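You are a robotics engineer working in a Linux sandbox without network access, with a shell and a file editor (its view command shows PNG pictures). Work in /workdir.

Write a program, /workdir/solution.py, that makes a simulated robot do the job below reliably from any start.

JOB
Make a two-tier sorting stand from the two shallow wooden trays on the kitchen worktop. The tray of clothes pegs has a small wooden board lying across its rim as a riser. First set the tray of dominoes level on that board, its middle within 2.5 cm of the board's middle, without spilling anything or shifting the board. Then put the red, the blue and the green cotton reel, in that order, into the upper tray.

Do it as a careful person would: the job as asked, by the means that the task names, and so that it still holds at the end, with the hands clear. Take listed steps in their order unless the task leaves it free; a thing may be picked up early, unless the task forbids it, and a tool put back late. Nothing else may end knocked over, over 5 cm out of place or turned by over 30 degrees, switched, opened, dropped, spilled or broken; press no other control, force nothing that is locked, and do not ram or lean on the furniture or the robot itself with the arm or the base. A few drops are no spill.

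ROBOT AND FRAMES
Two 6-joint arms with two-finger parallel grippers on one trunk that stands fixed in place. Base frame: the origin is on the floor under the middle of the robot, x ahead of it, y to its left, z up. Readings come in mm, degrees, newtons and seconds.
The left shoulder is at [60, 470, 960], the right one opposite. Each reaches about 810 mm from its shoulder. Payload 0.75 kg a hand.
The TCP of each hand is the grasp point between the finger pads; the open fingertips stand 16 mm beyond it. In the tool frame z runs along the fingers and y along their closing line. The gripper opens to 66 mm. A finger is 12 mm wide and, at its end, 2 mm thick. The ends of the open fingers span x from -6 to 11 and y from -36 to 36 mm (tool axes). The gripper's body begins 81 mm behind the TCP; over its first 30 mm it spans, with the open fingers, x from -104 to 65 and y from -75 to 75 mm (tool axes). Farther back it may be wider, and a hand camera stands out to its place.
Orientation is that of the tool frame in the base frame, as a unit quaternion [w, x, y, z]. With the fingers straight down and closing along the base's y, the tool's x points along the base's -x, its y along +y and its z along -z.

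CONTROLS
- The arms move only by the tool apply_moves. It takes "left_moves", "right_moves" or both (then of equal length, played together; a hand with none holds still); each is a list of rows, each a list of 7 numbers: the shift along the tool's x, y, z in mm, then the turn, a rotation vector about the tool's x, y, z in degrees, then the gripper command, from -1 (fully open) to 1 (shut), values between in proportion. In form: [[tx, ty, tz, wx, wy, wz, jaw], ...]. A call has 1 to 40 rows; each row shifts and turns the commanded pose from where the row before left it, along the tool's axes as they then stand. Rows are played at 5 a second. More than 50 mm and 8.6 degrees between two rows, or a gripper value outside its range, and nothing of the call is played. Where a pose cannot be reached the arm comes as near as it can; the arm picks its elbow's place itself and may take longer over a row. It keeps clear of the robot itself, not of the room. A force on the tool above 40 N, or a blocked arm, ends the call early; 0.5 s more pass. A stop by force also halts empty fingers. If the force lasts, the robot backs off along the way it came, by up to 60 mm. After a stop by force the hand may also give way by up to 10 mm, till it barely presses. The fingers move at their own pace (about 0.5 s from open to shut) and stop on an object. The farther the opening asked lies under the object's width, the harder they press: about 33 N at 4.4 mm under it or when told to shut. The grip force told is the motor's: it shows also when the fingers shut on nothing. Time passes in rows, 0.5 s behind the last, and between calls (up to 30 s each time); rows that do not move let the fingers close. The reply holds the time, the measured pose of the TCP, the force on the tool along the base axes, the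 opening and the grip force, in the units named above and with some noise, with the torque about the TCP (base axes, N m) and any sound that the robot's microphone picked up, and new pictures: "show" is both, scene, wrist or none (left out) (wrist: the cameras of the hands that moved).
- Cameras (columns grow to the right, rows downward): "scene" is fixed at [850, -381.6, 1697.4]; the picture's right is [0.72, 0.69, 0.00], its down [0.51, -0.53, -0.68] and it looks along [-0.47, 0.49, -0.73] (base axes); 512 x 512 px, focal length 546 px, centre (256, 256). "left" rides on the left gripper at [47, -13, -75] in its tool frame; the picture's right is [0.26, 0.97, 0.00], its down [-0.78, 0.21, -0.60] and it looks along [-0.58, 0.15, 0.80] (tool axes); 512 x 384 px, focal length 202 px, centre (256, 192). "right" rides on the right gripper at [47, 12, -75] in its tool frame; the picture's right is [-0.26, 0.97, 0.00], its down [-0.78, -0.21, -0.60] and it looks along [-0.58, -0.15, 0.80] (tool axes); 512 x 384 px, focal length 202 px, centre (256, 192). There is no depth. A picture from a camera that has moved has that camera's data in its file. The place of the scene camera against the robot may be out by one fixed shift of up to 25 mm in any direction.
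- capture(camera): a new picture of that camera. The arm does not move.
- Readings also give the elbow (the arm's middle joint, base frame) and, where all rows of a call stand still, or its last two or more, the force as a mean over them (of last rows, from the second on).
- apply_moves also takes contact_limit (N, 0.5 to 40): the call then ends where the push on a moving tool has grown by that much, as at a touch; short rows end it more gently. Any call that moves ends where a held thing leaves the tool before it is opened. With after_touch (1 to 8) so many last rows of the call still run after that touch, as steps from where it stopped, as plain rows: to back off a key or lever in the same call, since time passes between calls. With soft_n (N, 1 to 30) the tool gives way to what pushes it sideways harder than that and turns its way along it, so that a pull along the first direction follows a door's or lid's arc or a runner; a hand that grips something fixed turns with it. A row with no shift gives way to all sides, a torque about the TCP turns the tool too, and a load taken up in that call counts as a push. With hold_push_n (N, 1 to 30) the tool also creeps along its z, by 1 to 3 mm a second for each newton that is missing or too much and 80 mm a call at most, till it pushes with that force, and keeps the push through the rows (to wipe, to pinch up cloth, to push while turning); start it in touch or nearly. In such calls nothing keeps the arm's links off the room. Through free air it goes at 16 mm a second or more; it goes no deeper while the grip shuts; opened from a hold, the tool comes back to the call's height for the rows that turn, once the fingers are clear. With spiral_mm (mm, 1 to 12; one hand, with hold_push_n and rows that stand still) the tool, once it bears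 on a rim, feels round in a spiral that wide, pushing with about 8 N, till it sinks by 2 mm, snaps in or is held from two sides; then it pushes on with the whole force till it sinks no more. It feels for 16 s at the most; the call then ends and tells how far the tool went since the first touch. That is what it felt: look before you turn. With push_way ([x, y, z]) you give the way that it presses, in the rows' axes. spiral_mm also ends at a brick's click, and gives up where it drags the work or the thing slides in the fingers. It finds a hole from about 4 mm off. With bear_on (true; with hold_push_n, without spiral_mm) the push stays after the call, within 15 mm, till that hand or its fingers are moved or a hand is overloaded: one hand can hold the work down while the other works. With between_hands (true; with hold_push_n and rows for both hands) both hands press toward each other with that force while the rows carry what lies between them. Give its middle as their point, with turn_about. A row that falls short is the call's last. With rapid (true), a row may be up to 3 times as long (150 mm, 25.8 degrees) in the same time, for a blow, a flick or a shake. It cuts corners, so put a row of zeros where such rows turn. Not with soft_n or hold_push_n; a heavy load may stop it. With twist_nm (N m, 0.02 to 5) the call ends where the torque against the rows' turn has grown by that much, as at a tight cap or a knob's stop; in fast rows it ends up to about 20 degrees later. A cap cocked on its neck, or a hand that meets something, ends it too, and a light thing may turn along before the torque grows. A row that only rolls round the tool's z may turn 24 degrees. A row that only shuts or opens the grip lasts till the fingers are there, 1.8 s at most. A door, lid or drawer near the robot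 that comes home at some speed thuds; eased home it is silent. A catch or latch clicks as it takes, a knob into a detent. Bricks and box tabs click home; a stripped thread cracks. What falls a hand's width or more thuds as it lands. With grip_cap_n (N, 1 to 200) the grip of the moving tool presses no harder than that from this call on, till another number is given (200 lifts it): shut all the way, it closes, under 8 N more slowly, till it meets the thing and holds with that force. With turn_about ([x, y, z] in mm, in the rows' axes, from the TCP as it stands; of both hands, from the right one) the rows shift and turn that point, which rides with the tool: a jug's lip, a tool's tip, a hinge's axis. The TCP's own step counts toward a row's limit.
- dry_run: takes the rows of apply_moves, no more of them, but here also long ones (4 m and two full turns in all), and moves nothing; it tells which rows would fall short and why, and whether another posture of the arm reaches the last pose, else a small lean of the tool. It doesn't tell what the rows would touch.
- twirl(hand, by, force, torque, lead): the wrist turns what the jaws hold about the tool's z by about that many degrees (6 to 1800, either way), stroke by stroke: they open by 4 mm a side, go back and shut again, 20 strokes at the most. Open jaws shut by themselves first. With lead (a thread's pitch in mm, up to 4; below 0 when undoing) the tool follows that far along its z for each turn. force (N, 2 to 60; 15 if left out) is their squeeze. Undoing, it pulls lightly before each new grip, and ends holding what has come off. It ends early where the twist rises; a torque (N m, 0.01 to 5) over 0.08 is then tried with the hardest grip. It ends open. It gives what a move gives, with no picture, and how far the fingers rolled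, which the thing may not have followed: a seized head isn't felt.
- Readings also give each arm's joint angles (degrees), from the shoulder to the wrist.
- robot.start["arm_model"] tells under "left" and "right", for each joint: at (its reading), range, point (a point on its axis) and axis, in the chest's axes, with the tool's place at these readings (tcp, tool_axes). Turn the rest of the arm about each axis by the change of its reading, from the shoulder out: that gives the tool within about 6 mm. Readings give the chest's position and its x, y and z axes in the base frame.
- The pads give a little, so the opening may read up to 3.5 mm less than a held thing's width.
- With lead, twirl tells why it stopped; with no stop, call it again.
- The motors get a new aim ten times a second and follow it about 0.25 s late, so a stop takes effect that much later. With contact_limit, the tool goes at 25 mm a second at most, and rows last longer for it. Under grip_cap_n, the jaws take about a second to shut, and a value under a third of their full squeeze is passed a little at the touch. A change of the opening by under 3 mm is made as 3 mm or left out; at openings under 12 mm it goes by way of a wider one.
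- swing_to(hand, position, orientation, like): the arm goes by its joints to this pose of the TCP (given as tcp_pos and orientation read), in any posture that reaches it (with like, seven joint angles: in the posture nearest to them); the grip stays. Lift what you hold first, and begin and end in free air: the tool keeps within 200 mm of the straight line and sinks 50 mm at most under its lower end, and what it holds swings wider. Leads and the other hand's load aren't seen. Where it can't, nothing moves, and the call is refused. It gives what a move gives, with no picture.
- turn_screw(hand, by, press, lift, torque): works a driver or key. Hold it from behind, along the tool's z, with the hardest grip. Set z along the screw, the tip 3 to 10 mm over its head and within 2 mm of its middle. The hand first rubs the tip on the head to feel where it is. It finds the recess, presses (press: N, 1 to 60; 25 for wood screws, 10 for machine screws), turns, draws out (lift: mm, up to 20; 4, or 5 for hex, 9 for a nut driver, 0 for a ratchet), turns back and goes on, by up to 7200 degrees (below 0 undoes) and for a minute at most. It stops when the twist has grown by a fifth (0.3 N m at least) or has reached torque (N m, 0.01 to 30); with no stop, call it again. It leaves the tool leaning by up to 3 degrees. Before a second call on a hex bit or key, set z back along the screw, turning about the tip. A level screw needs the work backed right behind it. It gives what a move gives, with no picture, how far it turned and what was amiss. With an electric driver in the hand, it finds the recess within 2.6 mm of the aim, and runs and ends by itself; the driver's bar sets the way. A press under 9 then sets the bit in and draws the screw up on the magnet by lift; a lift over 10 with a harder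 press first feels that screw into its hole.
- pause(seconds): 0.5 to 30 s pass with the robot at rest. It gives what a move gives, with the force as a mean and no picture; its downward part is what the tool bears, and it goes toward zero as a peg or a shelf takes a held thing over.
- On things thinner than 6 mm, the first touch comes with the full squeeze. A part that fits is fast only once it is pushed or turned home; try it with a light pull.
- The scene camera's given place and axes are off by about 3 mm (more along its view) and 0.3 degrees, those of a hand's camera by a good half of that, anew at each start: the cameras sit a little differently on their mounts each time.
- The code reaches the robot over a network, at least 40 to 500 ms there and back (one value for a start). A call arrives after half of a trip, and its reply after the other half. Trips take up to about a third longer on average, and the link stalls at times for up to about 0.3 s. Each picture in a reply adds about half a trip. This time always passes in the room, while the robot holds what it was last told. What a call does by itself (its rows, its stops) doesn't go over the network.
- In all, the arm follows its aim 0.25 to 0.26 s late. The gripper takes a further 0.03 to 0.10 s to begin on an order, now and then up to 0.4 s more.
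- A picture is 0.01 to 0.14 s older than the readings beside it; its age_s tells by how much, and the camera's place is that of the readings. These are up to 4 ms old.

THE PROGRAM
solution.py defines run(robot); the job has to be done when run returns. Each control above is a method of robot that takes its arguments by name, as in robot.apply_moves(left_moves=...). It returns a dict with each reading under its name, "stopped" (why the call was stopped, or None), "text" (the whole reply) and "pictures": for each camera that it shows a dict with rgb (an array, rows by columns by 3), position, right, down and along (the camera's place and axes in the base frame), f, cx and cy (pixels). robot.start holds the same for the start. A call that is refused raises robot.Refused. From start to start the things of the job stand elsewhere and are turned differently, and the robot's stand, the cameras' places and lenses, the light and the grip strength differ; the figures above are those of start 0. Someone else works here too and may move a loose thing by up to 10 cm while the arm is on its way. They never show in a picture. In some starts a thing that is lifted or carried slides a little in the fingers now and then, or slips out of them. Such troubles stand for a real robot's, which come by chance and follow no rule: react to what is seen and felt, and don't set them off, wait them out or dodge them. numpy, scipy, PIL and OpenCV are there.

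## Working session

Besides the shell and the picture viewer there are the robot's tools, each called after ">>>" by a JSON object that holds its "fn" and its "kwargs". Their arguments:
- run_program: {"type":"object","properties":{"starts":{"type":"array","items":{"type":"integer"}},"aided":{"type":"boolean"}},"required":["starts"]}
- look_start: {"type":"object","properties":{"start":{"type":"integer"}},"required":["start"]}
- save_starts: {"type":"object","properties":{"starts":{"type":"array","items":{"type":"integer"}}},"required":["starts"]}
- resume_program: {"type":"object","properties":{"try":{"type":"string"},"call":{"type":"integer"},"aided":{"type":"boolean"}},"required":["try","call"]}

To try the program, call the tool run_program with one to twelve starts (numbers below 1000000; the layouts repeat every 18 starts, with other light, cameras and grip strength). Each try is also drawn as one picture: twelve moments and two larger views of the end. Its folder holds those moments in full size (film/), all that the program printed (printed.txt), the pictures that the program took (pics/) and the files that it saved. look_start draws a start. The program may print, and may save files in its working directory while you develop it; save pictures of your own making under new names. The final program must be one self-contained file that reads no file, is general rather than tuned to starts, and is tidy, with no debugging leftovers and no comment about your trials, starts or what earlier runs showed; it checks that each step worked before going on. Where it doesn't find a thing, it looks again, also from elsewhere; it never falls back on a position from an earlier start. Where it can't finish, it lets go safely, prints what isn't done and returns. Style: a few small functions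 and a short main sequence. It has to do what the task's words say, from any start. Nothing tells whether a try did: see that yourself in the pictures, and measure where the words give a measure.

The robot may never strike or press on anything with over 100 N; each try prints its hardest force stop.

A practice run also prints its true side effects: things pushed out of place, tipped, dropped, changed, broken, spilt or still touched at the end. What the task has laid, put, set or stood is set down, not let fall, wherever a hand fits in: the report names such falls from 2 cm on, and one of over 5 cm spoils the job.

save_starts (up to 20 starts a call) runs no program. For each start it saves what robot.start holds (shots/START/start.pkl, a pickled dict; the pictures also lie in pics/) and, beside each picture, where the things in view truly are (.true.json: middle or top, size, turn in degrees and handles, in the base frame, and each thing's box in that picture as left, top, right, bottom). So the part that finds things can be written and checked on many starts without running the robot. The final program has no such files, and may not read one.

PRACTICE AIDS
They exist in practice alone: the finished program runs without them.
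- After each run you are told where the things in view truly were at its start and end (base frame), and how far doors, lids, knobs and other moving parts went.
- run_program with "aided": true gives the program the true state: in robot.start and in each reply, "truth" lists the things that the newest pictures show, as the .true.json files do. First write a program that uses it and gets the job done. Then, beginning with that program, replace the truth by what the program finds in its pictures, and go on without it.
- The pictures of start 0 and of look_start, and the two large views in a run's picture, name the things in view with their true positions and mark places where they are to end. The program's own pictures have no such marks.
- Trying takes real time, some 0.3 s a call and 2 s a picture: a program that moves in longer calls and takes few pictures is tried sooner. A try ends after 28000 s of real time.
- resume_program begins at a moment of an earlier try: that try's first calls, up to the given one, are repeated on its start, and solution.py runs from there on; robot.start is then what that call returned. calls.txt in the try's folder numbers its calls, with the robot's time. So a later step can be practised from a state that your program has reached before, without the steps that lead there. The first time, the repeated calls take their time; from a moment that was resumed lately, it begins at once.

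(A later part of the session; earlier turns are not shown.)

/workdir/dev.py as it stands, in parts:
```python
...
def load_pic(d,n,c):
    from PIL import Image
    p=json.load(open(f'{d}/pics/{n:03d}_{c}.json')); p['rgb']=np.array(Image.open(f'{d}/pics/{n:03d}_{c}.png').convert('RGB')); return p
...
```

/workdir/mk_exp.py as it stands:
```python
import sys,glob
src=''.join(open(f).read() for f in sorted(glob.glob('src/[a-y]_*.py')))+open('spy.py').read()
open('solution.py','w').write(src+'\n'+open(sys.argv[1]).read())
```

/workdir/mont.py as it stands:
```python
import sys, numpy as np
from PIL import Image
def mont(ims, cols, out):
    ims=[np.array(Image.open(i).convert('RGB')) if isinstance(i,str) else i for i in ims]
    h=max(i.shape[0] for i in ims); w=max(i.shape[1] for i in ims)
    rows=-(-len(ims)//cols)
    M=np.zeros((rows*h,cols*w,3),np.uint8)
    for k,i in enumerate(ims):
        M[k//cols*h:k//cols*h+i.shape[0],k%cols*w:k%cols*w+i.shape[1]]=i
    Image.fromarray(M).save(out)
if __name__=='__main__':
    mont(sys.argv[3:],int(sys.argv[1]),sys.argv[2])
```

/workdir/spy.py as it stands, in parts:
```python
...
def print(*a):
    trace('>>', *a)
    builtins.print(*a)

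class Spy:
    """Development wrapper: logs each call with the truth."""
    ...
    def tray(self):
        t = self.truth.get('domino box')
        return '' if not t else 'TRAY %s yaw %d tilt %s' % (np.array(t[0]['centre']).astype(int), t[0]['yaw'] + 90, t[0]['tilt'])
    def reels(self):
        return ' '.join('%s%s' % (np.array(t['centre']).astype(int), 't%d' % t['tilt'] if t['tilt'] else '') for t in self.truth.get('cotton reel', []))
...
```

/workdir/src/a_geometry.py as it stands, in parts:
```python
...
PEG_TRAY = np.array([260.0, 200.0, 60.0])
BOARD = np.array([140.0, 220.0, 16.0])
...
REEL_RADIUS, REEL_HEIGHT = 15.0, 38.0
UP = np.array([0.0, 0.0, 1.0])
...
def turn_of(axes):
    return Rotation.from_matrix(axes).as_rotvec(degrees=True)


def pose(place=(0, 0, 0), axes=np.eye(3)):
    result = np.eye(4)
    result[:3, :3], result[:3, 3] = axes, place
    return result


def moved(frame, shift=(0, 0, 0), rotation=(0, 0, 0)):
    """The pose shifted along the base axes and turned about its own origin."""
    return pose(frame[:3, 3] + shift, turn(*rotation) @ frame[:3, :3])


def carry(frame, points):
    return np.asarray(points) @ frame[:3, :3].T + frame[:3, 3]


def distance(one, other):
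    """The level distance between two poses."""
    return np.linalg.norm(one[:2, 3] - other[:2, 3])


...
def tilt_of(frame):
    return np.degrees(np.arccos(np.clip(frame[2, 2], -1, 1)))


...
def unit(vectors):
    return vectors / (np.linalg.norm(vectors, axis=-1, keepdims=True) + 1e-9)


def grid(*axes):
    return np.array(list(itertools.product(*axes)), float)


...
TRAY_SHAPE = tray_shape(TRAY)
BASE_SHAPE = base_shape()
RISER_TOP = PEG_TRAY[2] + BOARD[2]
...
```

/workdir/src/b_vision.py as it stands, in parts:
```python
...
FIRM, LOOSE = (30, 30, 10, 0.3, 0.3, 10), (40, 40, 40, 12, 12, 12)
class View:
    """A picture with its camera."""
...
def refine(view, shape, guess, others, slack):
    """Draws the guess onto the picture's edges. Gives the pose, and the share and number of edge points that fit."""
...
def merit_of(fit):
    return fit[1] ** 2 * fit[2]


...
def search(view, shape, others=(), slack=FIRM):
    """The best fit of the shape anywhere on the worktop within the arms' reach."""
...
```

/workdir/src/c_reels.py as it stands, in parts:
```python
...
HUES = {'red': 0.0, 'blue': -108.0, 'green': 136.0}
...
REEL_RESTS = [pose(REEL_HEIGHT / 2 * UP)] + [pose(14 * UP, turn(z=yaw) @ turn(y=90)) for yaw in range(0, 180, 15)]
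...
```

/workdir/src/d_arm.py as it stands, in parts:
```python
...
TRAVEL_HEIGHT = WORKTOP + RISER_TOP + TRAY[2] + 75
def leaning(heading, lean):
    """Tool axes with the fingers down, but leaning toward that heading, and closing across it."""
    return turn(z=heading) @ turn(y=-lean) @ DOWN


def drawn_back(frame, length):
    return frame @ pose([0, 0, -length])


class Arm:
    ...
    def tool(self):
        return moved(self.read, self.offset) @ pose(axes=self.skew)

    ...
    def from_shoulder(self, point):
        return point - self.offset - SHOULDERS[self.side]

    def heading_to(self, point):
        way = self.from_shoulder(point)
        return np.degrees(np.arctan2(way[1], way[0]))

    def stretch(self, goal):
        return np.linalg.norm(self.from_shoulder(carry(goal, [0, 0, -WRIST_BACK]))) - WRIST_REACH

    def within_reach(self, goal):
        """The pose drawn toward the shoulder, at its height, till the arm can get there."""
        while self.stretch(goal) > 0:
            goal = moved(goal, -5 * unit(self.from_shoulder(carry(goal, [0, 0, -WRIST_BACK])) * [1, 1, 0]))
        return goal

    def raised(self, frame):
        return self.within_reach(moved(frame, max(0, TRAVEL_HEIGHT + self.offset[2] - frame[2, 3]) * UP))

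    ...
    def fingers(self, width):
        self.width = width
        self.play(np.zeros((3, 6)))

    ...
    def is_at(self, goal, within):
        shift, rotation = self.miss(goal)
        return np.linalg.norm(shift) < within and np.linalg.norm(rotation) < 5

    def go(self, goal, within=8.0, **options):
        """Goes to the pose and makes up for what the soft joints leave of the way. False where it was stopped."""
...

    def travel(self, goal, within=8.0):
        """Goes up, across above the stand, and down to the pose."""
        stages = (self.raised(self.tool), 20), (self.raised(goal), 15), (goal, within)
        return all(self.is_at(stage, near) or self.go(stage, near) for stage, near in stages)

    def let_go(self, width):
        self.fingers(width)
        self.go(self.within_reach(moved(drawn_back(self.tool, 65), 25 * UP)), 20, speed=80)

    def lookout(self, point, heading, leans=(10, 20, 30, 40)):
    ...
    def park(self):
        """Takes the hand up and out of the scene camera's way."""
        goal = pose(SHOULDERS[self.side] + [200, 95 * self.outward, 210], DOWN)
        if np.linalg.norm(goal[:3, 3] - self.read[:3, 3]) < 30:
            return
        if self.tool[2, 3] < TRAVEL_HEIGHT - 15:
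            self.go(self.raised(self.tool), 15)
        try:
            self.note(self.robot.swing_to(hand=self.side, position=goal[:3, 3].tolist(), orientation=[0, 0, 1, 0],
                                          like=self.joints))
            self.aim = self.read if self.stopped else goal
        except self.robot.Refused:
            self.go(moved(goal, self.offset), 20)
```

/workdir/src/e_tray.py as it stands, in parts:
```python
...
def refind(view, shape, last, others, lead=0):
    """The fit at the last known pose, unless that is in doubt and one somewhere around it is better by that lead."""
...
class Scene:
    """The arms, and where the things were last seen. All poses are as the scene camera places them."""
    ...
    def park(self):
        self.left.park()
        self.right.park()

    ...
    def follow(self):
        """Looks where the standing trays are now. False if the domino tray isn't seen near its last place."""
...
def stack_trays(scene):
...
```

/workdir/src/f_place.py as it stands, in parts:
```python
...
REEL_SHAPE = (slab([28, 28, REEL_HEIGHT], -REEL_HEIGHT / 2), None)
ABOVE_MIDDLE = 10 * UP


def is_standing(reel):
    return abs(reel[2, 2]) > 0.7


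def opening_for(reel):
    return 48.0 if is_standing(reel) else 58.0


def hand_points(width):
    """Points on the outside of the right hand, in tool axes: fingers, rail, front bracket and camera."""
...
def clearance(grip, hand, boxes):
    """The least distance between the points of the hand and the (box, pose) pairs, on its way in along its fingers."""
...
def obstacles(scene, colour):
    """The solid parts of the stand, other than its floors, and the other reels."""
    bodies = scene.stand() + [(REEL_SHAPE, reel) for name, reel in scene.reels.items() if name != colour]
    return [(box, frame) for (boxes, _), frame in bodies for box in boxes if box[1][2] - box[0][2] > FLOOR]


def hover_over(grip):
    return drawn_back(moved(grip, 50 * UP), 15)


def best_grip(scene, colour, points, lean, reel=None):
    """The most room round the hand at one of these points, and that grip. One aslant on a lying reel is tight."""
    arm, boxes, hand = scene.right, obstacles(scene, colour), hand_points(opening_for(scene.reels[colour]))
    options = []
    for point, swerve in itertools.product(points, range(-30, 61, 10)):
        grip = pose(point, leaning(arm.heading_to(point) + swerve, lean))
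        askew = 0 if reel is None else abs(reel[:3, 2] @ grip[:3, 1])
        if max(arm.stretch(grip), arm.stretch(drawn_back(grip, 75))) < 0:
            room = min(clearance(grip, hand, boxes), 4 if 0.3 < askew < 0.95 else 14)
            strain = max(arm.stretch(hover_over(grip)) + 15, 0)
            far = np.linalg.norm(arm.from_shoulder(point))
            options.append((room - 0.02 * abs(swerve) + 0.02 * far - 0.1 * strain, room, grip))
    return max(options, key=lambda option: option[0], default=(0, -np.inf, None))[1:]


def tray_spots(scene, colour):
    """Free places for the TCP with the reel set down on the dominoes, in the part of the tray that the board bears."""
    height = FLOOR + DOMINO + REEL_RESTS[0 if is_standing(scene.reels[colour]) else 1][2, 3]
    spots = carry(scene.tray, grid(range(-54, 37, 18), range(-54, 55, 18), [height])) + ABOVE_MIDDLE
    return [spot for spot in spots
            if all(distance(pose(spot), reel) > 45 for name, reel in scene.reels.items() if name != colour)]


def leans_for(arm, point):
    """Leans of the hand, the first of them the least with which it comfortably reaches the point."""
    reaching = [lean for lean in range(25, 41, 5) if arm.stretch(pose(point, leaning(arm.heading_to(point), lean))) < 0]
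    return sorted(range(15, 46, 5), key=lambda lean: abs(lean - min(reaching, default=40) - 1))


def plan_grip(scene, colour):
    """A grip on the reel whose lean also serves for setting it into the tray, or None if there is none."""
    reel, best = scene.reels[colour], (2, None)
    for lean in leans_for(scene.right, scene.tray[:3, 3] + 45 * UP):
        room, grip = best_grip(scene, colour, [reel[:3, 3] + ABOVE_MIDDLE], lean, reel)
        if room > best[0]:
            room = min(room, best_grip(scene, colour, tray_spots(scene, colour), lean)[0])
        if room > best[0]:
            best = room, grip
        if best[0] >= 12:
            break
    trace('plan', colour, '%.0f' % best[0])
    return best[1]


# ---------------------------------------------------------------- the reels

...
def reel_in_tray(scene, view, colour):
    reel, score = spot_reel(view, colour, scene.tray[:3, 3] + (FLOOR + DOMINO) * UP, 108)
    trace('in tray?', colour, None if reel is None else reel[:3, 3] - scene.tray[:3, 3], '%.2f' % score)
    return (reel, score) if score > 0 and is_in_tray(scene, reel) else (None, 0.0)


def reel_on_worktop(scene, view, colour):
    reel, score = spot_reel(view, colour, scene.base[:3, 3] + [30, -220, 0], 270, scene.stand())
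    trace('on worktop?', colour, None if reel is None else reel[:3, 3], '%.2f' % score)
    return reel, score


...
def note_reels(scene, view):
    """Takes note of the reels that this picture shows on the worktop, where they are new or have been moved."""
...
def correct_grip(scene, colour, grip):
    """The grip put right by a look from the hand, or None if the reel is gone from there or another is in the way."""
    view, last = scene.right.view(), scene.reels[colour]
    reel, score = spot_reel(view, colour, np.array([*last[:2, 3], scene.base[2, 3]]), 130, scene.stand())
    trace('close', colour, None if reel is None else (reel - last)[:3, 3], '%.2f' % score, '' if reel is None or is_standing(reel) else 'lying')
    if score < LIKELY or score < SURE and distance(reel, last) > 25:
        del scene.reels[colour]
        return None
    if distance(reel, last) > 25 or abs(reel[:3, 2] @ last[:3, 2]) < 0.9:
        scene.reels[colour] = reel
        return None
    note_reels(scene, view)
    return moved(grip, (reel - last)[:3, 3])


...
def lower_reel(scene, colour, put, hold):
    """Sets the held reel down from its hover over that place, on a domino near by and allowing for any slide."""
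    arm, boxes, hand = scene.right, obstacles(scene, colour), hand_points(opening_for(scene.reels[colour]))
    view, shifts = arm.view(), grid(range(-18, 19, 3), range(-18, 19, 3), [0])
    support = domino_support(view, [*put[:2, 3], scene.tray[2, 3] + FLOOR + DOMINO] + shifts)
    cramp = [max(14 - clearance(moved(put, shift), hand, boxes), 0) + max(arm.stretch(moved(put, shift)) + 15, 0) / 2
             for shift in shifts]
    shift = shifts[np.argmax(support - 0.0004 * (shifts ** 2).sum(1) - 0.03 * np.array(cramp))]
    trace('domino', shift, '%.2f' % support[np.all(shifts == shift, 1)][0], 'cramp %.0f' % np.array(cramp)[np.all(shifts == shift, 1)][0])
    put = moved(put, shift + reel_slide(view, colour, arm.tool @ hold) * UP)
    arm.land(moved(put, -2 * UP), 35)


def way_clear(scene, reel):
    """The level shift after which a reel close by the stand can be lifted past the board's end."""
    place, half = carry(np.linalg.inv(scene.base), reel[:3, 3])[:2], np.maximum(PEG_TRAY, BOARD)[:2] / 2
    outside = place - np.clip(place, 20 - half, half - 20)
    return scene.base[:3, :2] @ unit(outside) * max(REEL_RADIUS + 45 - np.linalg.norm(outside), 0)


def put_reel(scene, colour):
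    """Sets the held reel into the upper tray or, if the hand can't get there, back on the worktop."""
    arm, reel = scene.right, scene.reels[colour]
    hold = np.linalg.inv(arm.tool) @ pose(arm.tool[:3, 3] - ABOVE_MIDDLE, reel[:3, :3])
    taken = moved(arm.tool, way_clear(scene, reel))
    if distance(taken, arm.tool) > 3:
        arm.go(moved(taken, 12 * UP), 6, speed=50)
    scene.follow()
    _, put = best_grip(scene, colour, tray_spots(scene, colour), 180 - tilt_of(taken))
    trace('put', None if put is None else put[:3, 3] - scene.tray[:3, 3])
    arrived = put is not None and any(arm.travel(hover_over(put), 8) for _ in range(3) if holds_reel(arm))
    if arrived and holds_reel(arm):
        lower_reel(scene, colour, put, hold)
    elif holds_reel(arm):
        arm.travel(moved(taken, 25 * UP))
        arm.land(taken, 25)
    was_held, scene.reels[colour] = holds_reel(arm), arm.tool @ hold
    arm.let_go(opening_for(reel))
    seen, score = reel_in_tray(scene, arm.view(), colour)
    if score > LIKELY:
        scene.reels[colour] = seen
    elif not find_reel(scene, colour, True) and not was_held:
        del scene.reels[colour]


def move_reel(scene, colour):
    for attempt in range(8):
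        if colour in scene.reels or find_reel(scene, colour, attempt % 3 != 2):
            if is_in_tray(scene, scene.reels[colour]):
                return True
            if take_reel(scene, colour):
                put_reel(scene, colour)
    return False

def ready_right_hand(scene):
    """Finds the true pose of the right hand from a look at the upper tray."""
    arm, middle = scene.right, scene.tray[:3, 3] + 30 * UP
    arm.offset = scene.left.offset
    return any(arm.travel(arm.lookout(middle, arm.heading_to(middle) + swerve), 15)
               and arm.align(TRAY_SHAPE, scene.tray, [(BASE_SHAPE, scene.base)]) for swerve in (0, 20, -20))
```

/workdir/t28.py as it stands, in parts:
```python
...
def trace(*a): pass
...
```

```bash
cd /workdir; ls exp*.py | tr '\n' ' '; echo; tail -n 45 $(ls -t exp*.py | sed -n 2p); cat > t50.py <<'E'
import builtins
builtins.trace=lambda *a:print(*a)
from dev import *
d='runs/027_start2015'
v=View(load_pic(d,3,'scene')); base=search(v,BASE_SHAPE)[0]
v=View(load_pic(d,136,'scene')); tray=refind(v,TRAY_SHAPE,moved(base,RISER_TOP*UP),[(BASE_SHAPE,base)])[0]
print(base[:3,3],tray[:3,3])
class S: pass
class R:
    start=pickle.load(open('shots/0/start.pkl','rb'))
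R.start.setdefault('stopped',None)
sc=Scene(R); sc.base,sc.tray=base,tray
for c in ('red','blue'): sc.reels[c]=reel_in_tray(sc,v,c)[0]
r,s=reel_on_worktop(sc,v,'green'); print(r[:3,2]*100,s)
for n in (129,162,175):
    w=View(load_pic(d,n,'scene')); f=refind(w,TRAY_SHAPE,tray,[(BASE_SHAPE,base)]); print(n,f[0][:3,3]-tray[:3,3],turn_of(f[0][:3,:3]))
off=np.array([-24,-4,6.])
sc.right.offset=off
for n in (148,152,155):
    w=View(load_pic(d,n,'right'),pose(off)); r2,s=reel_on_worktop(sc,w,'green'); print(n,carry(np.linalg.inv(base),r2[:3,3]),r2[:3,2]*100)
print(carry(np.linalg.inv(base),r[:3,3]))
sc.reels['green']=r
for lean in range(10,56,5):
    room,g=best_grip(sc,'green',[r[:3,3]+ABOVE_MIDDLE],lean,r); print(lean,'%.0f'%room,None if g is None else np.degrees(np.arctan2(g[1,2],g[0,2])), '%.0f'%best_grip(sc,'green',tray_spots(sc,'green'),lean)[0])
E
python3 t50.py
```

```text
exp1.py exp2.py exp3.py exp30.py exp4.py exp_base.py 

def stand_down(scene):
    """Sets down whatever a hand still holds, and takes both hands clear."""
    for arm in (scene.left, scene.right):
        if arm.width == 0:
            arm.glide((WORKTOP - arm.tool[2, 3]) * UP, speed=25, contact_limit=15)
            arm.let_go(WIDE)
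        arm.park()


def run(robot):
    scene = Scene(robot)
    undone = ['the domino tray is not on the board'] + [f'the {colour} reel is not in the upper tray' for colour in HUES]
    try:
        do_job(scene, undone)
    except robot.Refused as refusal:
        print('The robot refused a move:', refusal)
    stand_down(scene)
    print('Not done: ' + '; '.join(undone) if undone else 'Done.')


_run = run
def run(robot):
    import traceback
    global put_reel
    state = {'red': True}
    real_put = put_reel
    def put(scene, colour):
        if colour == 'red' and state['red']:
            state['red'] = False
            arm = scene.right
            z = arm.tool[2, 3]
            goal = pose([*carry(scene.base, [20, -125, 0])[:2], z], leaning(88, 180 - tilt_of(arm.tool)))
            arm.travel(moved(goal, [0, -40, 20]), 5)
            arm.go(moved(goal, [0, 0, 8]), 3, speed=30)
            arm.land(goal, 20)
            arm.let_go(48)
            del scene.reels[colour]
            return
        real_put(scene, colour)
    put_reel = put
    try:
        _run(Spy(robot))
    except Exception:
        trace(traceback.format_exc()); print("CRASH")
[344.3  17.5 910.4] [344.6  17.7 986.5]
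in tray? red [-13.8   6.1  32. ] 0.97
in tray? blue [ 18.7 -39.8  32. ] 0.38
on worktop? green [ 344.4 -106.5  924.4] 0.46
[50.  86.6  0. ] 0.4551710998654195
129 [-0.  -0.   0.1] [ 0.   0.1 -0.2]
162 [1.8 5.5 0. ] [ 0.   0.1 -0.4]
175 [ 33.1 -25.3   0.1] [ 0.   0.1 -9.7]
on worktop? green [ 350.4 -120.   924.4] 0.55
148 [   5.8 -137.6   14. ] [50.  86.6  0. ]
on worktop? green [ 348.4 -103.3  924.4] 0.64
152 [   3.8 -120.8   14. ] [50.  86.6  0. ]
on worktop? green [ 346.2 -101.8  924.4] 0.59
155 [   1.6 -119.4   14. ] [50.  86.6  0. ]
[  -0.2 -124.    14. ]
10 4 89.99941260955383 14
15 2 89.99941260955383 12
20 0 89.99941260955383 11
25 4 79.99941260955384 11
30 4 79.99941260955384 14
35 4 79.99941260955384 14
40 4 89.99941260955383 14
45 4 89.99941260955383 12
50 4 89.99941260955383 11
55 4 89.99941260955383 4
```

```bash
cd /workdir; python3 - <<'E'
import re
p='src/d_arm.py'; s=open(p).read()
s=s.replace('''    def travel(self, goal, within=8.0):
        """Goes up, across above the stand, and down to the pose."""
        stages = (self.raised(self.tool), 20), (self.raised(goal), 15), (goal, within)
        return all(self.is_at(stage, near) or self.go(stage, near) for stage, near in stages)

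    def let_go(self, width):
        self.fingers(width)
        self.go(self.within_reach(moved(drawn_back(self.tool, 65), 25 * UP)), 20, speed=80)
''','''    def withdraw(self, goal, speed=150):
        """Goes up into free air. In a stretched arm friction alone can pass the force limit, so it tries on, slower."""
        return self.is_at(goal, 20) or any(self.go(goal, 20, speed=pace) for pace in (speed, 40, 25, 15, 15))

    def travel(self, goal, within=8.0):
        """Goes up, across above the stand, and down to the pose."""
        stages = (self.raised(goal), 15), (goal, within)
        return (self.withdraw(self.raised(self.tool))
                and all(self.is_at(stage, near) or self.go(stage, near) for stage, near in stages))

    def let_go(self, width):
        self.fingers(width)
        self.withdraw(self.within_reach(moved(drawn_back(self.tool, 65), 25 * UP)), 80)
''')
s=s.replace('''        if np.linalg.norm(goal[:3, 3] - self.read[:3, 3]) < 30:
            return
        if self.tool[2, 3] < TRAVEL_HEIGHT - 15:
            self.go(self.raised(self.tool), 15)
        try:''','''        if np.linalg.norm(goal[:3, 3] - self.read[:3, 3]) < 30 or not self.withdraw(self.raised(self.tool)):
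            return
        try:''')
open(p,'w').write(s)

p='src/f_place.py'; s=open(p).read()
a=s.index('def best_grip('); b=s.index('def tray_spots(')
s=s[:a]+'''def room_for(scene, colour):
    """A function that tells how much room the hand has at a grip on that reel, as far as more room is of use."""
    boxes, hand = obstacles(scene, colour), hand_points(opening_for(scene.reels[colour]))
    return lambda grip: min(clearance(grip, hand, boxes), AMPLE)


def best_grip(scene, colour, points, leans, swerves=range(-30, 61, 10), drawback=lambda grip: 0):
    """The room round the hand at the best grip that it can reach at one of these points, and that grip."""
    arm, room_at, options = scene.right, room_for(scene, colour), []
    for point, lean, swerve in itertools.product(points, leans, swerves):
        grip = pose(point, leaning(arm.heading_to(point) + swerve, lean))
        if max(arm.stretch(grip), arm.stretch(drawn_back(grip, 75))) < 0:
            room, strain = room_at(grip), max(arm.stretch(hover_over(grip)) + 15, 0)
            far = np.linalg.norm(arm.from_shoulder(point))
            options.append((room - 0.02 * abs(swerve) + 0.02 * far - 0.1 * strain - drawback(grip), room, grip))
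    return max(options, key=lambda option: option[0], default=(0, -np.inf, None))[1:]


'''+s[b:]
s=s.replace('''ABOVE_MIDDLE = 10 * UP
''','''ABOVE_MIDDLE = 10 * UP
AMPLE = 14.0
''')
a=s.index('def plan_grip('); b=s.index('# ---------------------------------------------------------------- the reels')
s=s[:a]+'''def way_clear(scene, reel):
    """The level shift after which a reel close by the stand can be lifted past the board's end."""
    place, half = carry(np.linalg.inv(scene.base), reel[:3, 3])[:2], np.maximum(PEG_TRAY, BOARD)[:2] / 2
    outside = place - np.clip(place, 20 - half, half - 20)
    return scene.base[:3, :2] @ unit(outside) * max(REEL_RADIUS + 45 - np.linalg.norm(outside), 0)


def standing_grip(scene, colour, points):
    """A grip on a standing reel, whose lean has to serve for setting it into the tray as well."""
    best = -np.inf, None
    for lean in leans_for(scene.right, scene.tray[:3, 3] + 45 * UP):
        room, grip = best_grip(scene, colour, points, [lean])
        if room > best[0]:
            room = min(room, best_grip(scene, colour, tray_spots(scene, colour), [lean])[0])
        if room > best[0]:
            best = room, grip
        if best[0] >= AMPLE - 2:
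            break
    return best


def lying_grip(scene, colour, points):
    """A grip on a lying reel: by its ends if possible, since what it has rolled against lies at its side."""
    def drawback(grip):
        endwise = abs(scene.reels[colour][:3, 2] @ grip[:3, 1])
        return (0 if endwise > 0.97 else 4 if endwise < 0.25 else 7) + 0.03 * lean_of(grip)

    return best_grip(scene, colour, points, range(10, 51, 5), range(-50, 111, 10), drawback)


def plan_grip(scene, colour):
    """A grip on the reel with room for the hand, or None if there is none."""
    reel = scene.reels[colour]
    points = [reel[:3, 3] + ABOVE_MIDDLE + unit(way_clear(scene, reel)) * (0 if is_standing(reel) else 5)]
    room, grip = (standing_grip if is_standing(reel) else lying_grip)(scene, colour, points)
    trace('plan', colour, '%.0f' % room, None if grip is None else (round(lean_of(grip)), np.round(grip[:3, 1], 2), np.round(reel[:3, 2], 2)))
    return grip if room > 0 else None


'''+s[b:]
a=s.rindex('def way_clear('); b=s.index('def put_reel(')
s=s[:a]+s[b:]
s=s.replace('''def hover_over(grip):''','''def lean_of(grip):
    return 180 - tilt_of(grip)


def hover_over(grip):''')
s=s.replace('''    """The grip put right by a look from the hand, or None if the reel is gone from there or another is in the way."""''','''    """The grip put right by a look from the hand, or None if the reel is gone or the grip has to be planned anew."""''')
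s=s.replace('''    if distance(reel, last) > 25 or abs(reel[:3, 2] @ last[:3, 2]) < 0.9:
        scene.reels[colour] = reel
        return None
    note_reels(scene, view)
    return moved(grip, (reel - last)[:3, 3])
''','''    corrected, room_at = moved(grip, (reel - last)[:3, 3]), room_for(scene, colour)
    cramped = room_at(corrected) < min(room_at(grip), 10) - 4
    trace('room', '%.0f -> %.0f' % (room_at(grip), room_at(corrected)))
    if cramped or distance(reel, last) > 25 or abs(reel[:3, 2] @ last[:3, 2]) < 0.9:
        scene.reels[colour] = reel
        return None
    note_reels(scene, view)
    return corrected
''')
s=s.replace('''    arm, boxes, hand = scene.right, obstacles(scene, colour), hand_points(opening_for(scene.reels[colour]))
    view, shifts''','''    arm, room_at = scene.right, room_for(scene, colour)
    view, shifts''')
s=s.replace('''    cramp = [max(14 - clearance(moved(put, shift), hand, boxes), 0) + max(arm.stretch(moved(put, shift)) + 15, 0) / 2
             for shift in shifts]
''','''    cramp = [AMPLE - room_at(moved(put, shift)) + max(arm.stretch(moved(put, shift)) + 15, 0) / 2 for shift in shifts]
''')
s=s.replace('''    _, put = best_grip(scene, colour, tray_spots(scene, colour), 180 - tilt_of(taken))
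''','''    _, put = best_grip(scene, colour, tray_spots(scene, colour), [lean_of(taken)] if is_standing(reel) else (20, 30, 40))
''')
open(p,'w').write(s)
E
diff src_old5/f_place.py src/f_place.py | head -5
cat > t51.py <<'E'
import builtins
builtins.trace=lambda *a:None
from dev import *
class R:
    start=pickle.load(open('shots/0/start.pkl','rb'))
R.start.setdefault('stopped',None)
sc=Scene(R); sc.base=pose([370,20,905]); sc.tray=moved(sc.base,RISER_TOP*UP)
t=time.time()
for x in (-120,-60,0,60,120,150):
  for gap in (0,6,15,40):
    out=[]
    for k in range(0,12,2):
        yaw=np.radians(15*k); ext=19*abs(np.sin(yaw))+15*abs(np.cos(yaw))
        reel=moved(REEL_RESTS[1+k],[370+x,20-100-ext-gap,905]); sc.reels={'red':reel}
        room,g=lying_grip(sc,'red',[reel[:3,3]+ABOVE_MIDDLE+5*unit(way_clear(sc,reel))])
        out.append('%3.0f l%2.0f h%4.0f e%.1f'%(room,lean_of(g),np.degrees(np.arctan2(g[1,2],g[0,2])),abs(reel[:3,2]@g[:3,1])))
    print('%4d %2d'%(x,gap),' | '.join(out))
print(time.time()-t)
E
python3 t51.py
```

```text
6a7
> AMPLE = 14.0
44a46,49
> def lean_of(grip):
>     return 180 - tilt_of(grip)
-120  0  10 l30 h  83 e1.0 |  14 l35 h  73 e0.7 |  14 l35 h  72 e0.2 |  13 l35 h  83 e0.1 |  14 l35 h  72 e0.7 |  14 l35 h  73 e1.0
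-120  6  14 l35 h  83 e1.0 |   9 l30 h 112 e1.0 |  14 l30 h  62 e0.0 |  14 l35 h  82 e0.1 |  14 l30 h  62 e0.8 |  14 l30 h  72 e1.0
-120 15  14 l30 h  82 e1.0 |  14 l30 h 111 e1.0 |  14 l25 h  61 e0.0 |  14 l30 h  82 e0.1 |  11 l30 h  41 e1.0 |  14 l25 h  61 e1.0
-120 40  14 l25 h  80 e1.0 |  14 l25 h 110 e1.0 |  14 l35 h 140 e1.0 |  14 l40 h  10 e1.0 |  14 l25 h  40 e1.0 |  14 l25 h  60 e1.0
 -60  0   5 l30 h  86 e1.0 |  12 l30 h  85 e0.8 |  13 l30 h  85 e0.4 |   8 l30 h  86 e0.1 |  13 l30 h  85 e0.6 |  12 l30 h  85 e0.9
 -60  6  10 l30 h  86 e1.0 |  14 l35 h  85 e0.8 |  14 l30 h  85 e0.4 |  13 l35 h  85 e0.1 |  14 l30 h  85 e0.6 |   8 l30 h  65 e1.0
 -60 15  14 l30 h  85 e1.0 |  14 l35 h 114 e1.0 |  14 l30 h  64 e0.1 |  14 l30 h  85 e0.1 |  14 l30 h 114 e0.1 |  14 l35 h  64 e1.0
 -60 40  14 l25 h  83 e1.0 |  14 l25 h 113 e1.0 |  14 l35 h 143 e1.0 |  14 l25 h  83 e0.1 |  14 l30 h  43 e1.0 |  14 l25 h  53 e1.0
   0  0   7 l30 h  90 e1.0 |  13 l35 h  89 e0.9 |  14 l35 h  89 e0.5 |  11 l30 h  90 e0.0 |  14 l35 h  89 e0.5 |  13 l35 h  89 e0.9
   0  6  13 l30 h  90 e1.0 |  11 l30 h 109 e1.0 |  11 l30 h  69 e0.2 |  14 l35 h  89 e0.0 |  12 l30 h 109 e0.2 |  10 l30 h  69 e1.0
   0 15  14 l35 h  79 e1.0 |  14 l30 h 108 e1.0 |  14 l35 h  58 e0.0 |  14 l30 h  79 e0.2 |  14 l30 h 108 e0.2 |  14 l30 h  68 e1.0
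   0 40  14 l25 h  77 e1.0 |  14 l25 h 107 e1.0 |  14 l30 h 136 e1.0 |  14 l25 h  77 e0.2 |  14 l35 h  36 e1.0 |  14 l30 h  47 e1.0
  60  0   4 l30 h  85 e1.0 |  12 l30 h  94 e0.9 |  13 l30 h  84 e0.4 |   8 l30 h  95 e0.1 |  13 l30 h  84 e0.6 |  12 l30 h  94 e0.8
  60  6  10 l30 h  95 e1.0 |   8 l30 h 114 e1.0 |  13 l30 h  74 e0.2 |  14 l35 h  94 e0.1 |  14 l30 h  84 e0.6 |  12 l30 h  74 e1.0
  60 15  14 l30 h  84 e1.0 |  14 l30 h 113 e1.0 |  14 l30 h  63 e0.1 |  14 l30 h  83 e0.1 |  10 l50 h  43 e1.0 |  14 l35 h  63 e1.0
  60 40  14 l25 h  82 e1.0 |  14 l25 h 112 e1.0 |  14 l35 h 141 e1.0 |  14 l25 h  82 e0.1 |  14 l30 h  41 e1.0 |  14 l25 h  52 e1.0
 120  0  12 l30 h 101 e1.0 |  14 l35 h 110 e1.0 |  14 l35 h  90 e0.5 |  14 l35 h 100 e0.2 |  14 l35 h 110 e0.2 |  14 l35 h 100 e0.8
 120  6  14 l35 h 100 e1.0 |  14 l30 h 110 e1.0 |  11 l30 h  69 e0.2 |  14 l35 h  90 e0.0 |  14 l30 h 109 e0.2 |  10 l30 h  70 e1.0
 120 15  14 l35 h  79 e1.0 |  14 l30 h 109 e1.0 |  14 l35 h  59 e0.0 |  14 l30 h  79 e0.2 |  14 l30 h 109 e0.2 |  14 l30 h  69 e1.0
 120 40  14 l25 h  78 e1.0 |  14 l20 h 107 e1.0 |  14 l25 h  47 e0.2 |  14 l25 h  78 e0.2 |  14 l35 h  37 e1.0 |  14 l30 h  47 e1.0
 150  0   9 l30 h  99 e1.0 |  14 l50 h 108 e1.0 |  14 l30 h  98 e0.6 |  13 l30 h  98 e0.1 |  14 l45 h 108 e0.2 |  14 l35 h  98 e0.8
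 150  6  14 l35 h  98 e1.0 |  14 l45 h 108 e1.0 |  14 l30 h  88 e0.5 |  14 l30 h  98 e0.1 |  14 l45 h 108 e0.2 |   8 l30 h  68 e1.0
 150 15  14 l30 h  88 e1.0 |  14 l40 h 107 e1.0 |  14 l30 h  67 e0.1 |  14 l30 h  77 e0.2 |  14 l40 h 107 e0.2 |  13 l30 h  67 e1.0
 150 40  14 l25 h  76 e1.0 |  14 l50 h 115 e1.0 |  14 l10 h  65 e0.1 |  14 l25 h  76 e0.2 |  14 l40 h  35 e1.0 |  14 l20 h  55 e1.0
15.56279706954956
```

```bash
cd /workdir; sed -i 's/range(10, 51, 5), range(-50, 111, 10)/range(10, 46, 5), range(-50, 111, 10)/' src/f_place.py
python3 - <<'E'
import builtins
builtins.trace=lambda *a:None
from dev import *
out={}
for s in (2015,2018):
    v=View(load_pic('runs/027_start%d'%s,3,'scene')); out[s]=np.round(search(v,BASE_SHAPE)[0],4).tolist()
open('exp31.py','w').write(open('src/z_main.py').read()+'''
BASES=%r
def run(robot):
    scene = Scene(Spy(robot))
    view = scene.view()
    fits = [(refine(view, TRAY_SHAPE, moved(np.array(b), RISER_TOP * UP), [], FIRM), np.array(b)) for b in BASES.values()]
    fit, scene.base = max(fits, key=lambda f: merit_of(f[0]))
    scene.tray = fit[0]
    scene.follow()
    note_reels(scene, view)
    scene.left.offset = np.zeros(3)
    ready_right_hand(scene)
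    for colour in HUES:
        print(colour, move_reel(scene, colour))
    scene.park()
    print(stack_trays(scene))
'''%out)
E
python3 mk_exp.py exp31.py
```

```text
(no output)
```

>>> {"fn": "resume_program", "kwargs": {"try": "027_start2018", "call": 82, "aided": true}}

```text
start 2018: the program ran to its end; ended at 194 s after 56 calls; force stops 0; side effects: none; picture: runs/030_start2018/film.png
truly, at the start (base frame, mm): domino box middle [351.0, 332.0, 935.0], turned -90.0 degrees; bare bread board middle [370.0, -30.0, 973.0], turned -90.0 degrees; cotton reel middle [354.0, -253.0, 924.0], turned 77.0 degrees; cotton reel middle [436.0, -293.0, 924.0], turned 167.0 degrees; cotton reel middle [365.0, -175.0, 924.0], turned -49.0 degrees; clothes peg middle [264.0, -73.0, 916.0], turned -86.0 degrees; clothes peg middle [290.0, -75.0, 916.0], turned -86.0 degrees; clothes peg middle [319.0, -75.0, 916.0], turned -94.0 degrees; clothes peg middle [264.0, 12.0, 916.0], turned -95.0 degrees; clothes peg middle [292.0, 12.0, 916.0], turned -85.0 degrees; clothes peg middle [319.0, 13.0, 916.0], turned -96.0 degrees; peg box middle [370.0, -30.0, 935.0], turned -90.0 degrees; clothes peg middle [430.0, -72.0, 916.0], turned -94.0 degrees; 0-4 domino middle [260.0, 277.0, 914.0], turned -90.0 degrees; 1-4 domino middle [294.0, 276.0, 914.0], turned -90.0 degrees; 2-5 domino middle [330.0, 275.0, 914.0], turned -90.0 degrees
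truly, at the end (base frame, mm): domino box middle [369.0, -32.0, 1011.0], turned -91.0 degrees; bare bread board middle [370.0, -30.0, 973.0], turned -90.0 degrees; cotton reel middle [385.0, 19.0, 1013.0], turned 93.0 degrees; cotton reel middle [417.0, -32.0, 1008.0], turned 61.0 degrees; cotton reel middle [348.0, -21.0, 1013.0], turned -56.0 degrees; batter jug middle [578.0, 672.0, 965.0], turned 20.0 degrees; water jug middle [587.0, 404.0, 985.0], turned -10.0 degrees; enamel bowl middle [635.0, -660.0, 945.0], turned 180.0 degrees
truly, parts that move: kitchen scale tare button slides from 0 (shut) to 2 (open) mm: -0 at the start, -0 to -0 on the way, -0 at the end; Cloves drawer slides from 0 (shut) to 101 (open) mm: 0 at the start, 0 to 0 on the way, 0 at the end
red True
blue True
green True
True
```

>>> {"fn": "resume_program", "kwargs": {"try": "027_start2015", "call": 118, "aided": true}}

```text
start 2015: the program ran to its end; ended at 230 s after 47 calls; force stops 0; side effects: none; picture: runs/031_start2015/film.png
truly, at the start (base frame, mm): domino box middle [510.0, 268.0, 935.0], turned -90.0 degrees; bare bread board middle [370.0, 20.0, 973.0], turned -90.0 degrees; cotton reel middle [394.0, -253.0, 924.0], turned 140.0 degrees; cotton reel middle [396.0, -308.0, 924.0], turned 22.0 degrees; cotton reel middle [353.0, -174.0, 924.0], turned -47.0 degrees; clothes peg middle [264.0, -23.0, 916.0], turned -86.0 degrees; clothes peg middle [290.0, -25.0, 916.0], turned -86.0 degrees; clothes peg middle [319.0, -25.0, 916.0], turned -94.0 degrees; peg box middle [370.0, 20.0, 935.0], turned -90.0 degrees; clothes peg middle [264.0, 62.0, 916.0], turned -95.0 degrees; clothes peg middle [292.0, 62.0, 916.0], turned -85.0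 degrees; clothes peg middle [430.0, -21.0, 916.0], turned -94.0 degrees; clothes peg middle [319.0, 63.0, 916.0], turned -96.0 degrees; clothes peg middle [462.0, -21.0, 916.0], turned -88.0 degrees; clothes peg middle [434.0, 63.0, 916.0], turned -92.0 degrees; clothes peg middle [462.0, 62.0, 916.0], turned -85.0 degrees
truly, at the end (base frame, mm): domino box middle [371.0, 25.0, 1011.0], turned -90.0 degrees; bare bread board middle [370.0, 20.0, 973.0], turned -90.0 degrees; cotton reel middle [359.0, 29.0, 1013.0], turned 117.0 degrees; cotton reel middle [390.0, -16.0, 1013.0], turned 80.0 degrees; cotton reel middle [395.0, 94.0, 1008.0], turned -20.0 degrees; water jug middle [586.0, 454.0, 985.0], turned -10.0 degrees; batter jug middle [578.0, 722.0, 965.0], turned 20.0 degrees; mug middle [571.0, -373.0, 948.0], turned -170.0 degrees; enamel bowl middle [635.0, -610.0, 945.0], turned 180.0 degrees
truly, parts that move: kitchen scale tare button slides from 0 (shut) to 2 (open) mm: -0 at the start, -0 to -0 on the way, -0 at the end; top baking drawer slides from 0 (shut) to 420 (open) mm: 0 at the start, 0 to 0 on the way, 0 at the end
red True
blue True
green True
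True
```

```bash
cd /workdir; grep -v '^   fit' runs/031_start2015/trace.txt | cut -c1-190 | sed -n 8,75p; grep -A22 'plan blue' runs/030_start2018/trace.txt | cut -c1-170
```

```text
 #4 capture right 
align right 0.88 198 10 offset [-24.3 -14.3   6. ] skew [-3.3  1.   0.9]
 #5 180s r [ 266 -568 1166] z [ -1   0 -57] F [12 -5 10] op 65.7 0  [ 357   25 1013] [ 389  -20 1013] [ 370 -104  919]t90
 #6 capture scene 
on worktop? red [476.4 -27.6 929.5] 0.12
in tray? red [-13.7   5.9  32. ] 0.97
>> red True
 #7 capture scene 
on worktop? blue [476.4 -62.8 929.5] 0.04
in tray? blue [ 18.7 -39.8  32. ] 0.38
 #8 184s r [ 280 -305 1122] z [ 18  12 -53] F [ 1 -1  8] op 65.7 0  [ 357   25 1013] [ 389  -20 1013] [ 370 -104  919]t90
 #9 185s r [ 286 -304 1078] z [ 17  12 -53] F [0 1 8] op 65.7 0  [ 357   25 1013] [ 389  -20 1013] [ 370 -104  919]t90
 #10 capture right 
on worktop? blue [ 512.5 -114.3  929.5] 0.01
in tray? blue [-15.6  50.5  27. ] 0.02
 #11 186s r [ 286 -305 1109] z [ 17  12 -53] F [ -9  -5 -11] op 65.7 0  [ 357   25 1013] [ 389  -20 1013] [ 370 -104  919]t90
 #12 188s r [ 219 -415 1121] z [ 19   9 -53] F [9 4 9] op 65.7 0  [ 357   25 1013] [ 389  -20 1013] [ 370 -104  919]t90
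 #13 189s r [ 209 -419 1078] z [ 18   8 -54] F [ 7 -1  9] op 65.7 0  [ 357   25 1013] [ 389  -20 1013] [ 370 -104  919]t90
 #14 capture right 
on worktop? blue [ 508.5 -127.3  929.5] 0.00
in tray? blue [18.1  3.1 27. ] 0.01
 #15 191s r [ 206 -419 1112] z [ 19   8 -53] F [ -7  -1 -13] op 65.7 0  [ 357   25 1013] [ 389  -20 1013] [ 370 -104  919]t90
 #16 193s r [ 374 -342 1114] z [ 19   7 -54] F [-10  -5  -9] op 65.7 0  [ 357   25 1013] [ 389  -20 1013] [ 370 -104  919]t90
 #17 194s r [ 378 -337 1082] z [ 20   7 -53] F [5 0 8] op 65.7 0  [ 357   25 1013] [ 389  -20 1013] [ 370 -104  919]t90
 #18 capture right 
on worktop? blue [ 320.7 -101.9  929.5] 0.02
in tray? blue [ 30. -90.  27.] 0.00
 #19 195s r [ 376 -338 1110] z [ 20   7 -53] F [-10  -5 -10] op 65.7 0  [ 357   25 1013] [ 389  -20 1013] [ 370 -104  919]t90
 #20 197s r [ 324 -122 1184] z [ 14  16 -53] F [-11 -16 -17] op 65.7 0  [ 357   25 1013] [ 389  -20 1013] [ 370 -104  919]t90
 #21 capture right 
on worktop? blue [335.4 -87.2 929.5] 0.01
in tray? blue [ 21.  -39.2  32. ] 0.40
>> blue True
plan green 13 (30, array([-1., -0.,  0.]), array([0.5, 0.9, 0. ]))
 #22 200s r [ 370 -134 1118] z [  3  30 -49] F [6 4 8] op 57.7 0  [ 357   25 1013] [ 389  -20 1013] [ 370 -104  919]t90
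 #23 202s r [ 369 -136  998] z [  3  30 -49] F [3 0 8] op 57.7 0  [ 357   25 1013] [ 389  -20 1013] [ 370 -104  919]t90
 #24 capture right 
close green [ -2.3 -13.2  -0. ] 0.52 lying
room 13 -> 14
on worktop? green [ 342.3 -118.5  924.5] 0.54
 #25 203s r [ 368 -128  961] z [  3  30 -49] F [3 1 7] op 57.7 0  [ 357   25 1013] [ 389  -20 1013] [ 370 -104  919]t90
 #26 capture right 
close green [ -3.8 -12.8  -0. ] 0.36 lying
room 13 -> 14
on worktop? green [ 341.5 -119.1  924.5] 0.40
 #27 205s r [ 365 -110  929] z [  3  30 -49] F [3 1 7] op 57.7 0  [ 357   25 1013] [ 389  -20 1013] [ 370 -104  919]t90
 #28 207s r [ 366 -110  928] z [  3  30 -49] F [-4 -4  4] op 26.8 31  [ 357   25 1013] [ 389  -20 1013] [ 368 -102  919]t90
 #29 208s r [ 365 -133  928] z [  2  29 -49] F [13 12 -1] op 26.7 31  [ 357   25 1013] [ 389  -20 1013] [ 367 -125  919]t90
 #30 209s r [ 366 -139  937] z [  3  29 -49] F [13 12 -4] op 26.7 31  [ 357   25 1013] [ 389  -20 1013] [ 369 -131  928]t90
 #31 capture scene 
follow base [344.4  15.9 910.5] tray [344.7  17.7 986.5] [ 0.   0.  -0.2]
put [ 0.2 54.  37. ]
 #32 212s r [ 369 -138 1115] z [  2  29 -49] F [ -4  -2 -10] op 26.7 31  [ 357   25 1013] [ 389  -20 1013] [ 370 -132 1105]t90
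 #33 214s r [ 365   72 1124] z [ 17  34 -43] F [-15 -26 -14] op 26.7 31  [ 357   25 1013] [ 389  -20 1013] [ 374   77 1112]t81
 #34 215s r [ 367   80 1072] z [ 16  34 -44] F [10 16  8] op 26.7 31  [ 357   25 1013] [ 389  -20 1013] [ 376   84 1061]t82
 #35 capture right 
domino [15.  3.  0.] 0.93 cramp 4
slide green 0.01 [ -0.   0. -10.]
 #36 217s r [ 380   85 1056] z [ 15  35 -43] F [-12 -18  -5] op 26.7 31  [ 357   25 1013] [ 389  -20 1013] [ 390   90 1046]t81
 #37 218s r [ 387   88 1034] z [ 16  35 -43] F [4 5 8] op 26.7 31  [ 358   28 1013] [ 390  -17 1013] [ 397   93 1023]t81
 #38 220s r [ 386   90 1021] z [ 16  35 -42] F [ 5  5 11] op 26.7 31  [ 359   30 1013] [ 391  -16 1013] [ 396   95 1010]t81
 #39 221s r [ 386   90 1021] z [ 16  35 -42] F [ 0 -2  8] op 26.7 31  [ 359   30 1013] [ 391  -16 1013] [ 396   95 1010]t81
 #40 222s r [ 385   89 1021] z [ 15  35 -43] F [-1 -5  7] op 26.7 31  [ 359   29 1013] [ 390  -16 1013] [ 395   94 1010]t82
 #41 223s r [ 382   90 1012] z [ 15  34 -44] F [ 6  9 12] op 57.6 0  [ 359   29 1013] [ 390  -16 1013] [ 395   94 1008]t90
 #42 225s r [ 369   55 1052] z [ 13  32 -46] F [ 8 13 -2] op 57.6 0  [ 359   29 1013] [ 390  -16 1013] [ 395   94 1008]t90
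 #43 226s r [ 368   50 1084] z [ 15  34 -44] F [ 8 12  1] op 57.6 0  [ 359   29 1013] [ 390  -16 1013] [ 395   94 1008]t90
 #44 capture right 
in tray? green [22.2 73.6 27. ] 0.23
plan blue 14 (10, array([-1. , -0.1,  0. ]), array([1. , 0.3, 0. ]))
 #7 137s r [ 494 -291 1113] z [ -3  11 -56] F [-25  -8 -16] op 58.0 0  [ 385   19 1013] [ 499 -281  919]t90 [ 365 -175  924]
 #8 138s r [ 498 -288  990] z [ -5  10 -56] F [23  7  5] op 58.0 0  [ 385   19 1013] [ 499 -281  919]t90 [ 365 -175  924]
 #9 139s r [ 500 -291 1002] z [ -2  10 -56] F [19  6  3] op 58.0 0  [ 385   19 1013] [ 499 -281  919]t90 [ 365 -175  924]
 #10 capture right 
close blue [4.  0.1 0. ] 0.70 lying
room 14 -> 14
on worktop? blue [ 493.7 -261.2  930.2] 0.85
on worktop? green [ 385.7 -245.4  930.2] 0.00
 #11 141s r [ 502 -285  982] z [ -1  11 -56] F [7 2 7] op 58.0 0  [ 385   19 1013] [ 499 -281  919]t90 [ 365 -175  924]
 #12 142s r [ 502 -284  968] z [ -2  11 -56] F [-6 -3  0] op 58.0 0  [ 385   19 1013] [ 499 -281  919]t90 [ 365 -175  924]
 #13 capture right 
close blue [ 2.  -0.5  0. ] 0.88 lying
room 14 -> 14
on worktop? blue [ 493.7 -262.9  930.2] 0.80
on worktop? green [ 343.7 -131.4  935.2] 0.07
 #14 144s r [ 500 -277  930] z [ -2  10 -56] F [4 0 7] op 58.0 0  [ 385   19 1013] [ 499 -281  919]t90 [ 365 -175  924]
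 #15 146s r [ 499 -277  930] z [ -3  10 -56] F [-15  -5   1] op 37.0 33  [ 385   19 1013] [ 499 -281  919]t91 [ 365 -175  924]
 #16 capture scene 
   fit 0.88 262
   fit 0.60 83
follow base [361.7 -10.6 916.2] tray [360.5 -12.8 992.4] [ 0.   0.  -1.3]
put [36.  -0.8 37. ]
```

```bash
cd /workdir; python3 - <<'E'
p='src/f_place.py'; s=open(p).read()
s=s.replace('''    """Sets the held reel down from its hover over that place, on a domino near by and allowing for any slide."""
    arm, room_at = scene.right, room_for(scene, colour)
    view, shifts = arm.view(), grid(range(-18, 19, 3), range(-18, 19, 3), [0])
''','''    """Sets the held reel down at that place, allowing for any slide. A standing one goes onto a domino near by."""
    arm, room_at = scene.right, room_for(scene, colour)
    ticks = range(-18, 19, 3) if is_standing(scene.reels[colour]) else [0]
    view, shifts = arm.view(), grid(ticks, ticks, [0])
''')
open(p,'w').write(s)
open('exp32.py','w').write(open('src/z_main.py').read()+'''

_run = run
def run(robot):
    import traceback
    global put_reel
    rng = np.random.default_rng(int(abs(robot.start['right_tcp_pos'][0] * 1000 + robot.start['left_tcp_pos'][1] * 10)))
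    state = {c: True for c in rng.permutation(list(HUES))[:2]}
    real_put = put_reel
    def put(scene, colour):
        if state.get(colour):
            state[colour] = False
            arm = scene.right
            here = carry(np.linalg.inv(scene.base), arm.tool[:3, 3])
            y = -rng.uniform(135, 200)
            x = here[0] * min(1, y / here[1]) + rng.uniform(-10, 10)
            goal = pose([*carry(scene.base, [x, y, 0])[:2], rng.uniform(1060, 1120)], arm.tool[:3, :3])
            arm.travel(goal, 15)
            trace('DROP', colour, round(x), round(y))
            arm.fingers(48)
            arm.fingers(0)
        real_put(scene, colour)
    put_reel = put
    try:
        _run(Spy(robot))
    except Exception:
        trace(traceback.format_exc()); print("CRASH")
''')
E
python3 mk_exp.py exp32.py
```

```text
(no output)
```

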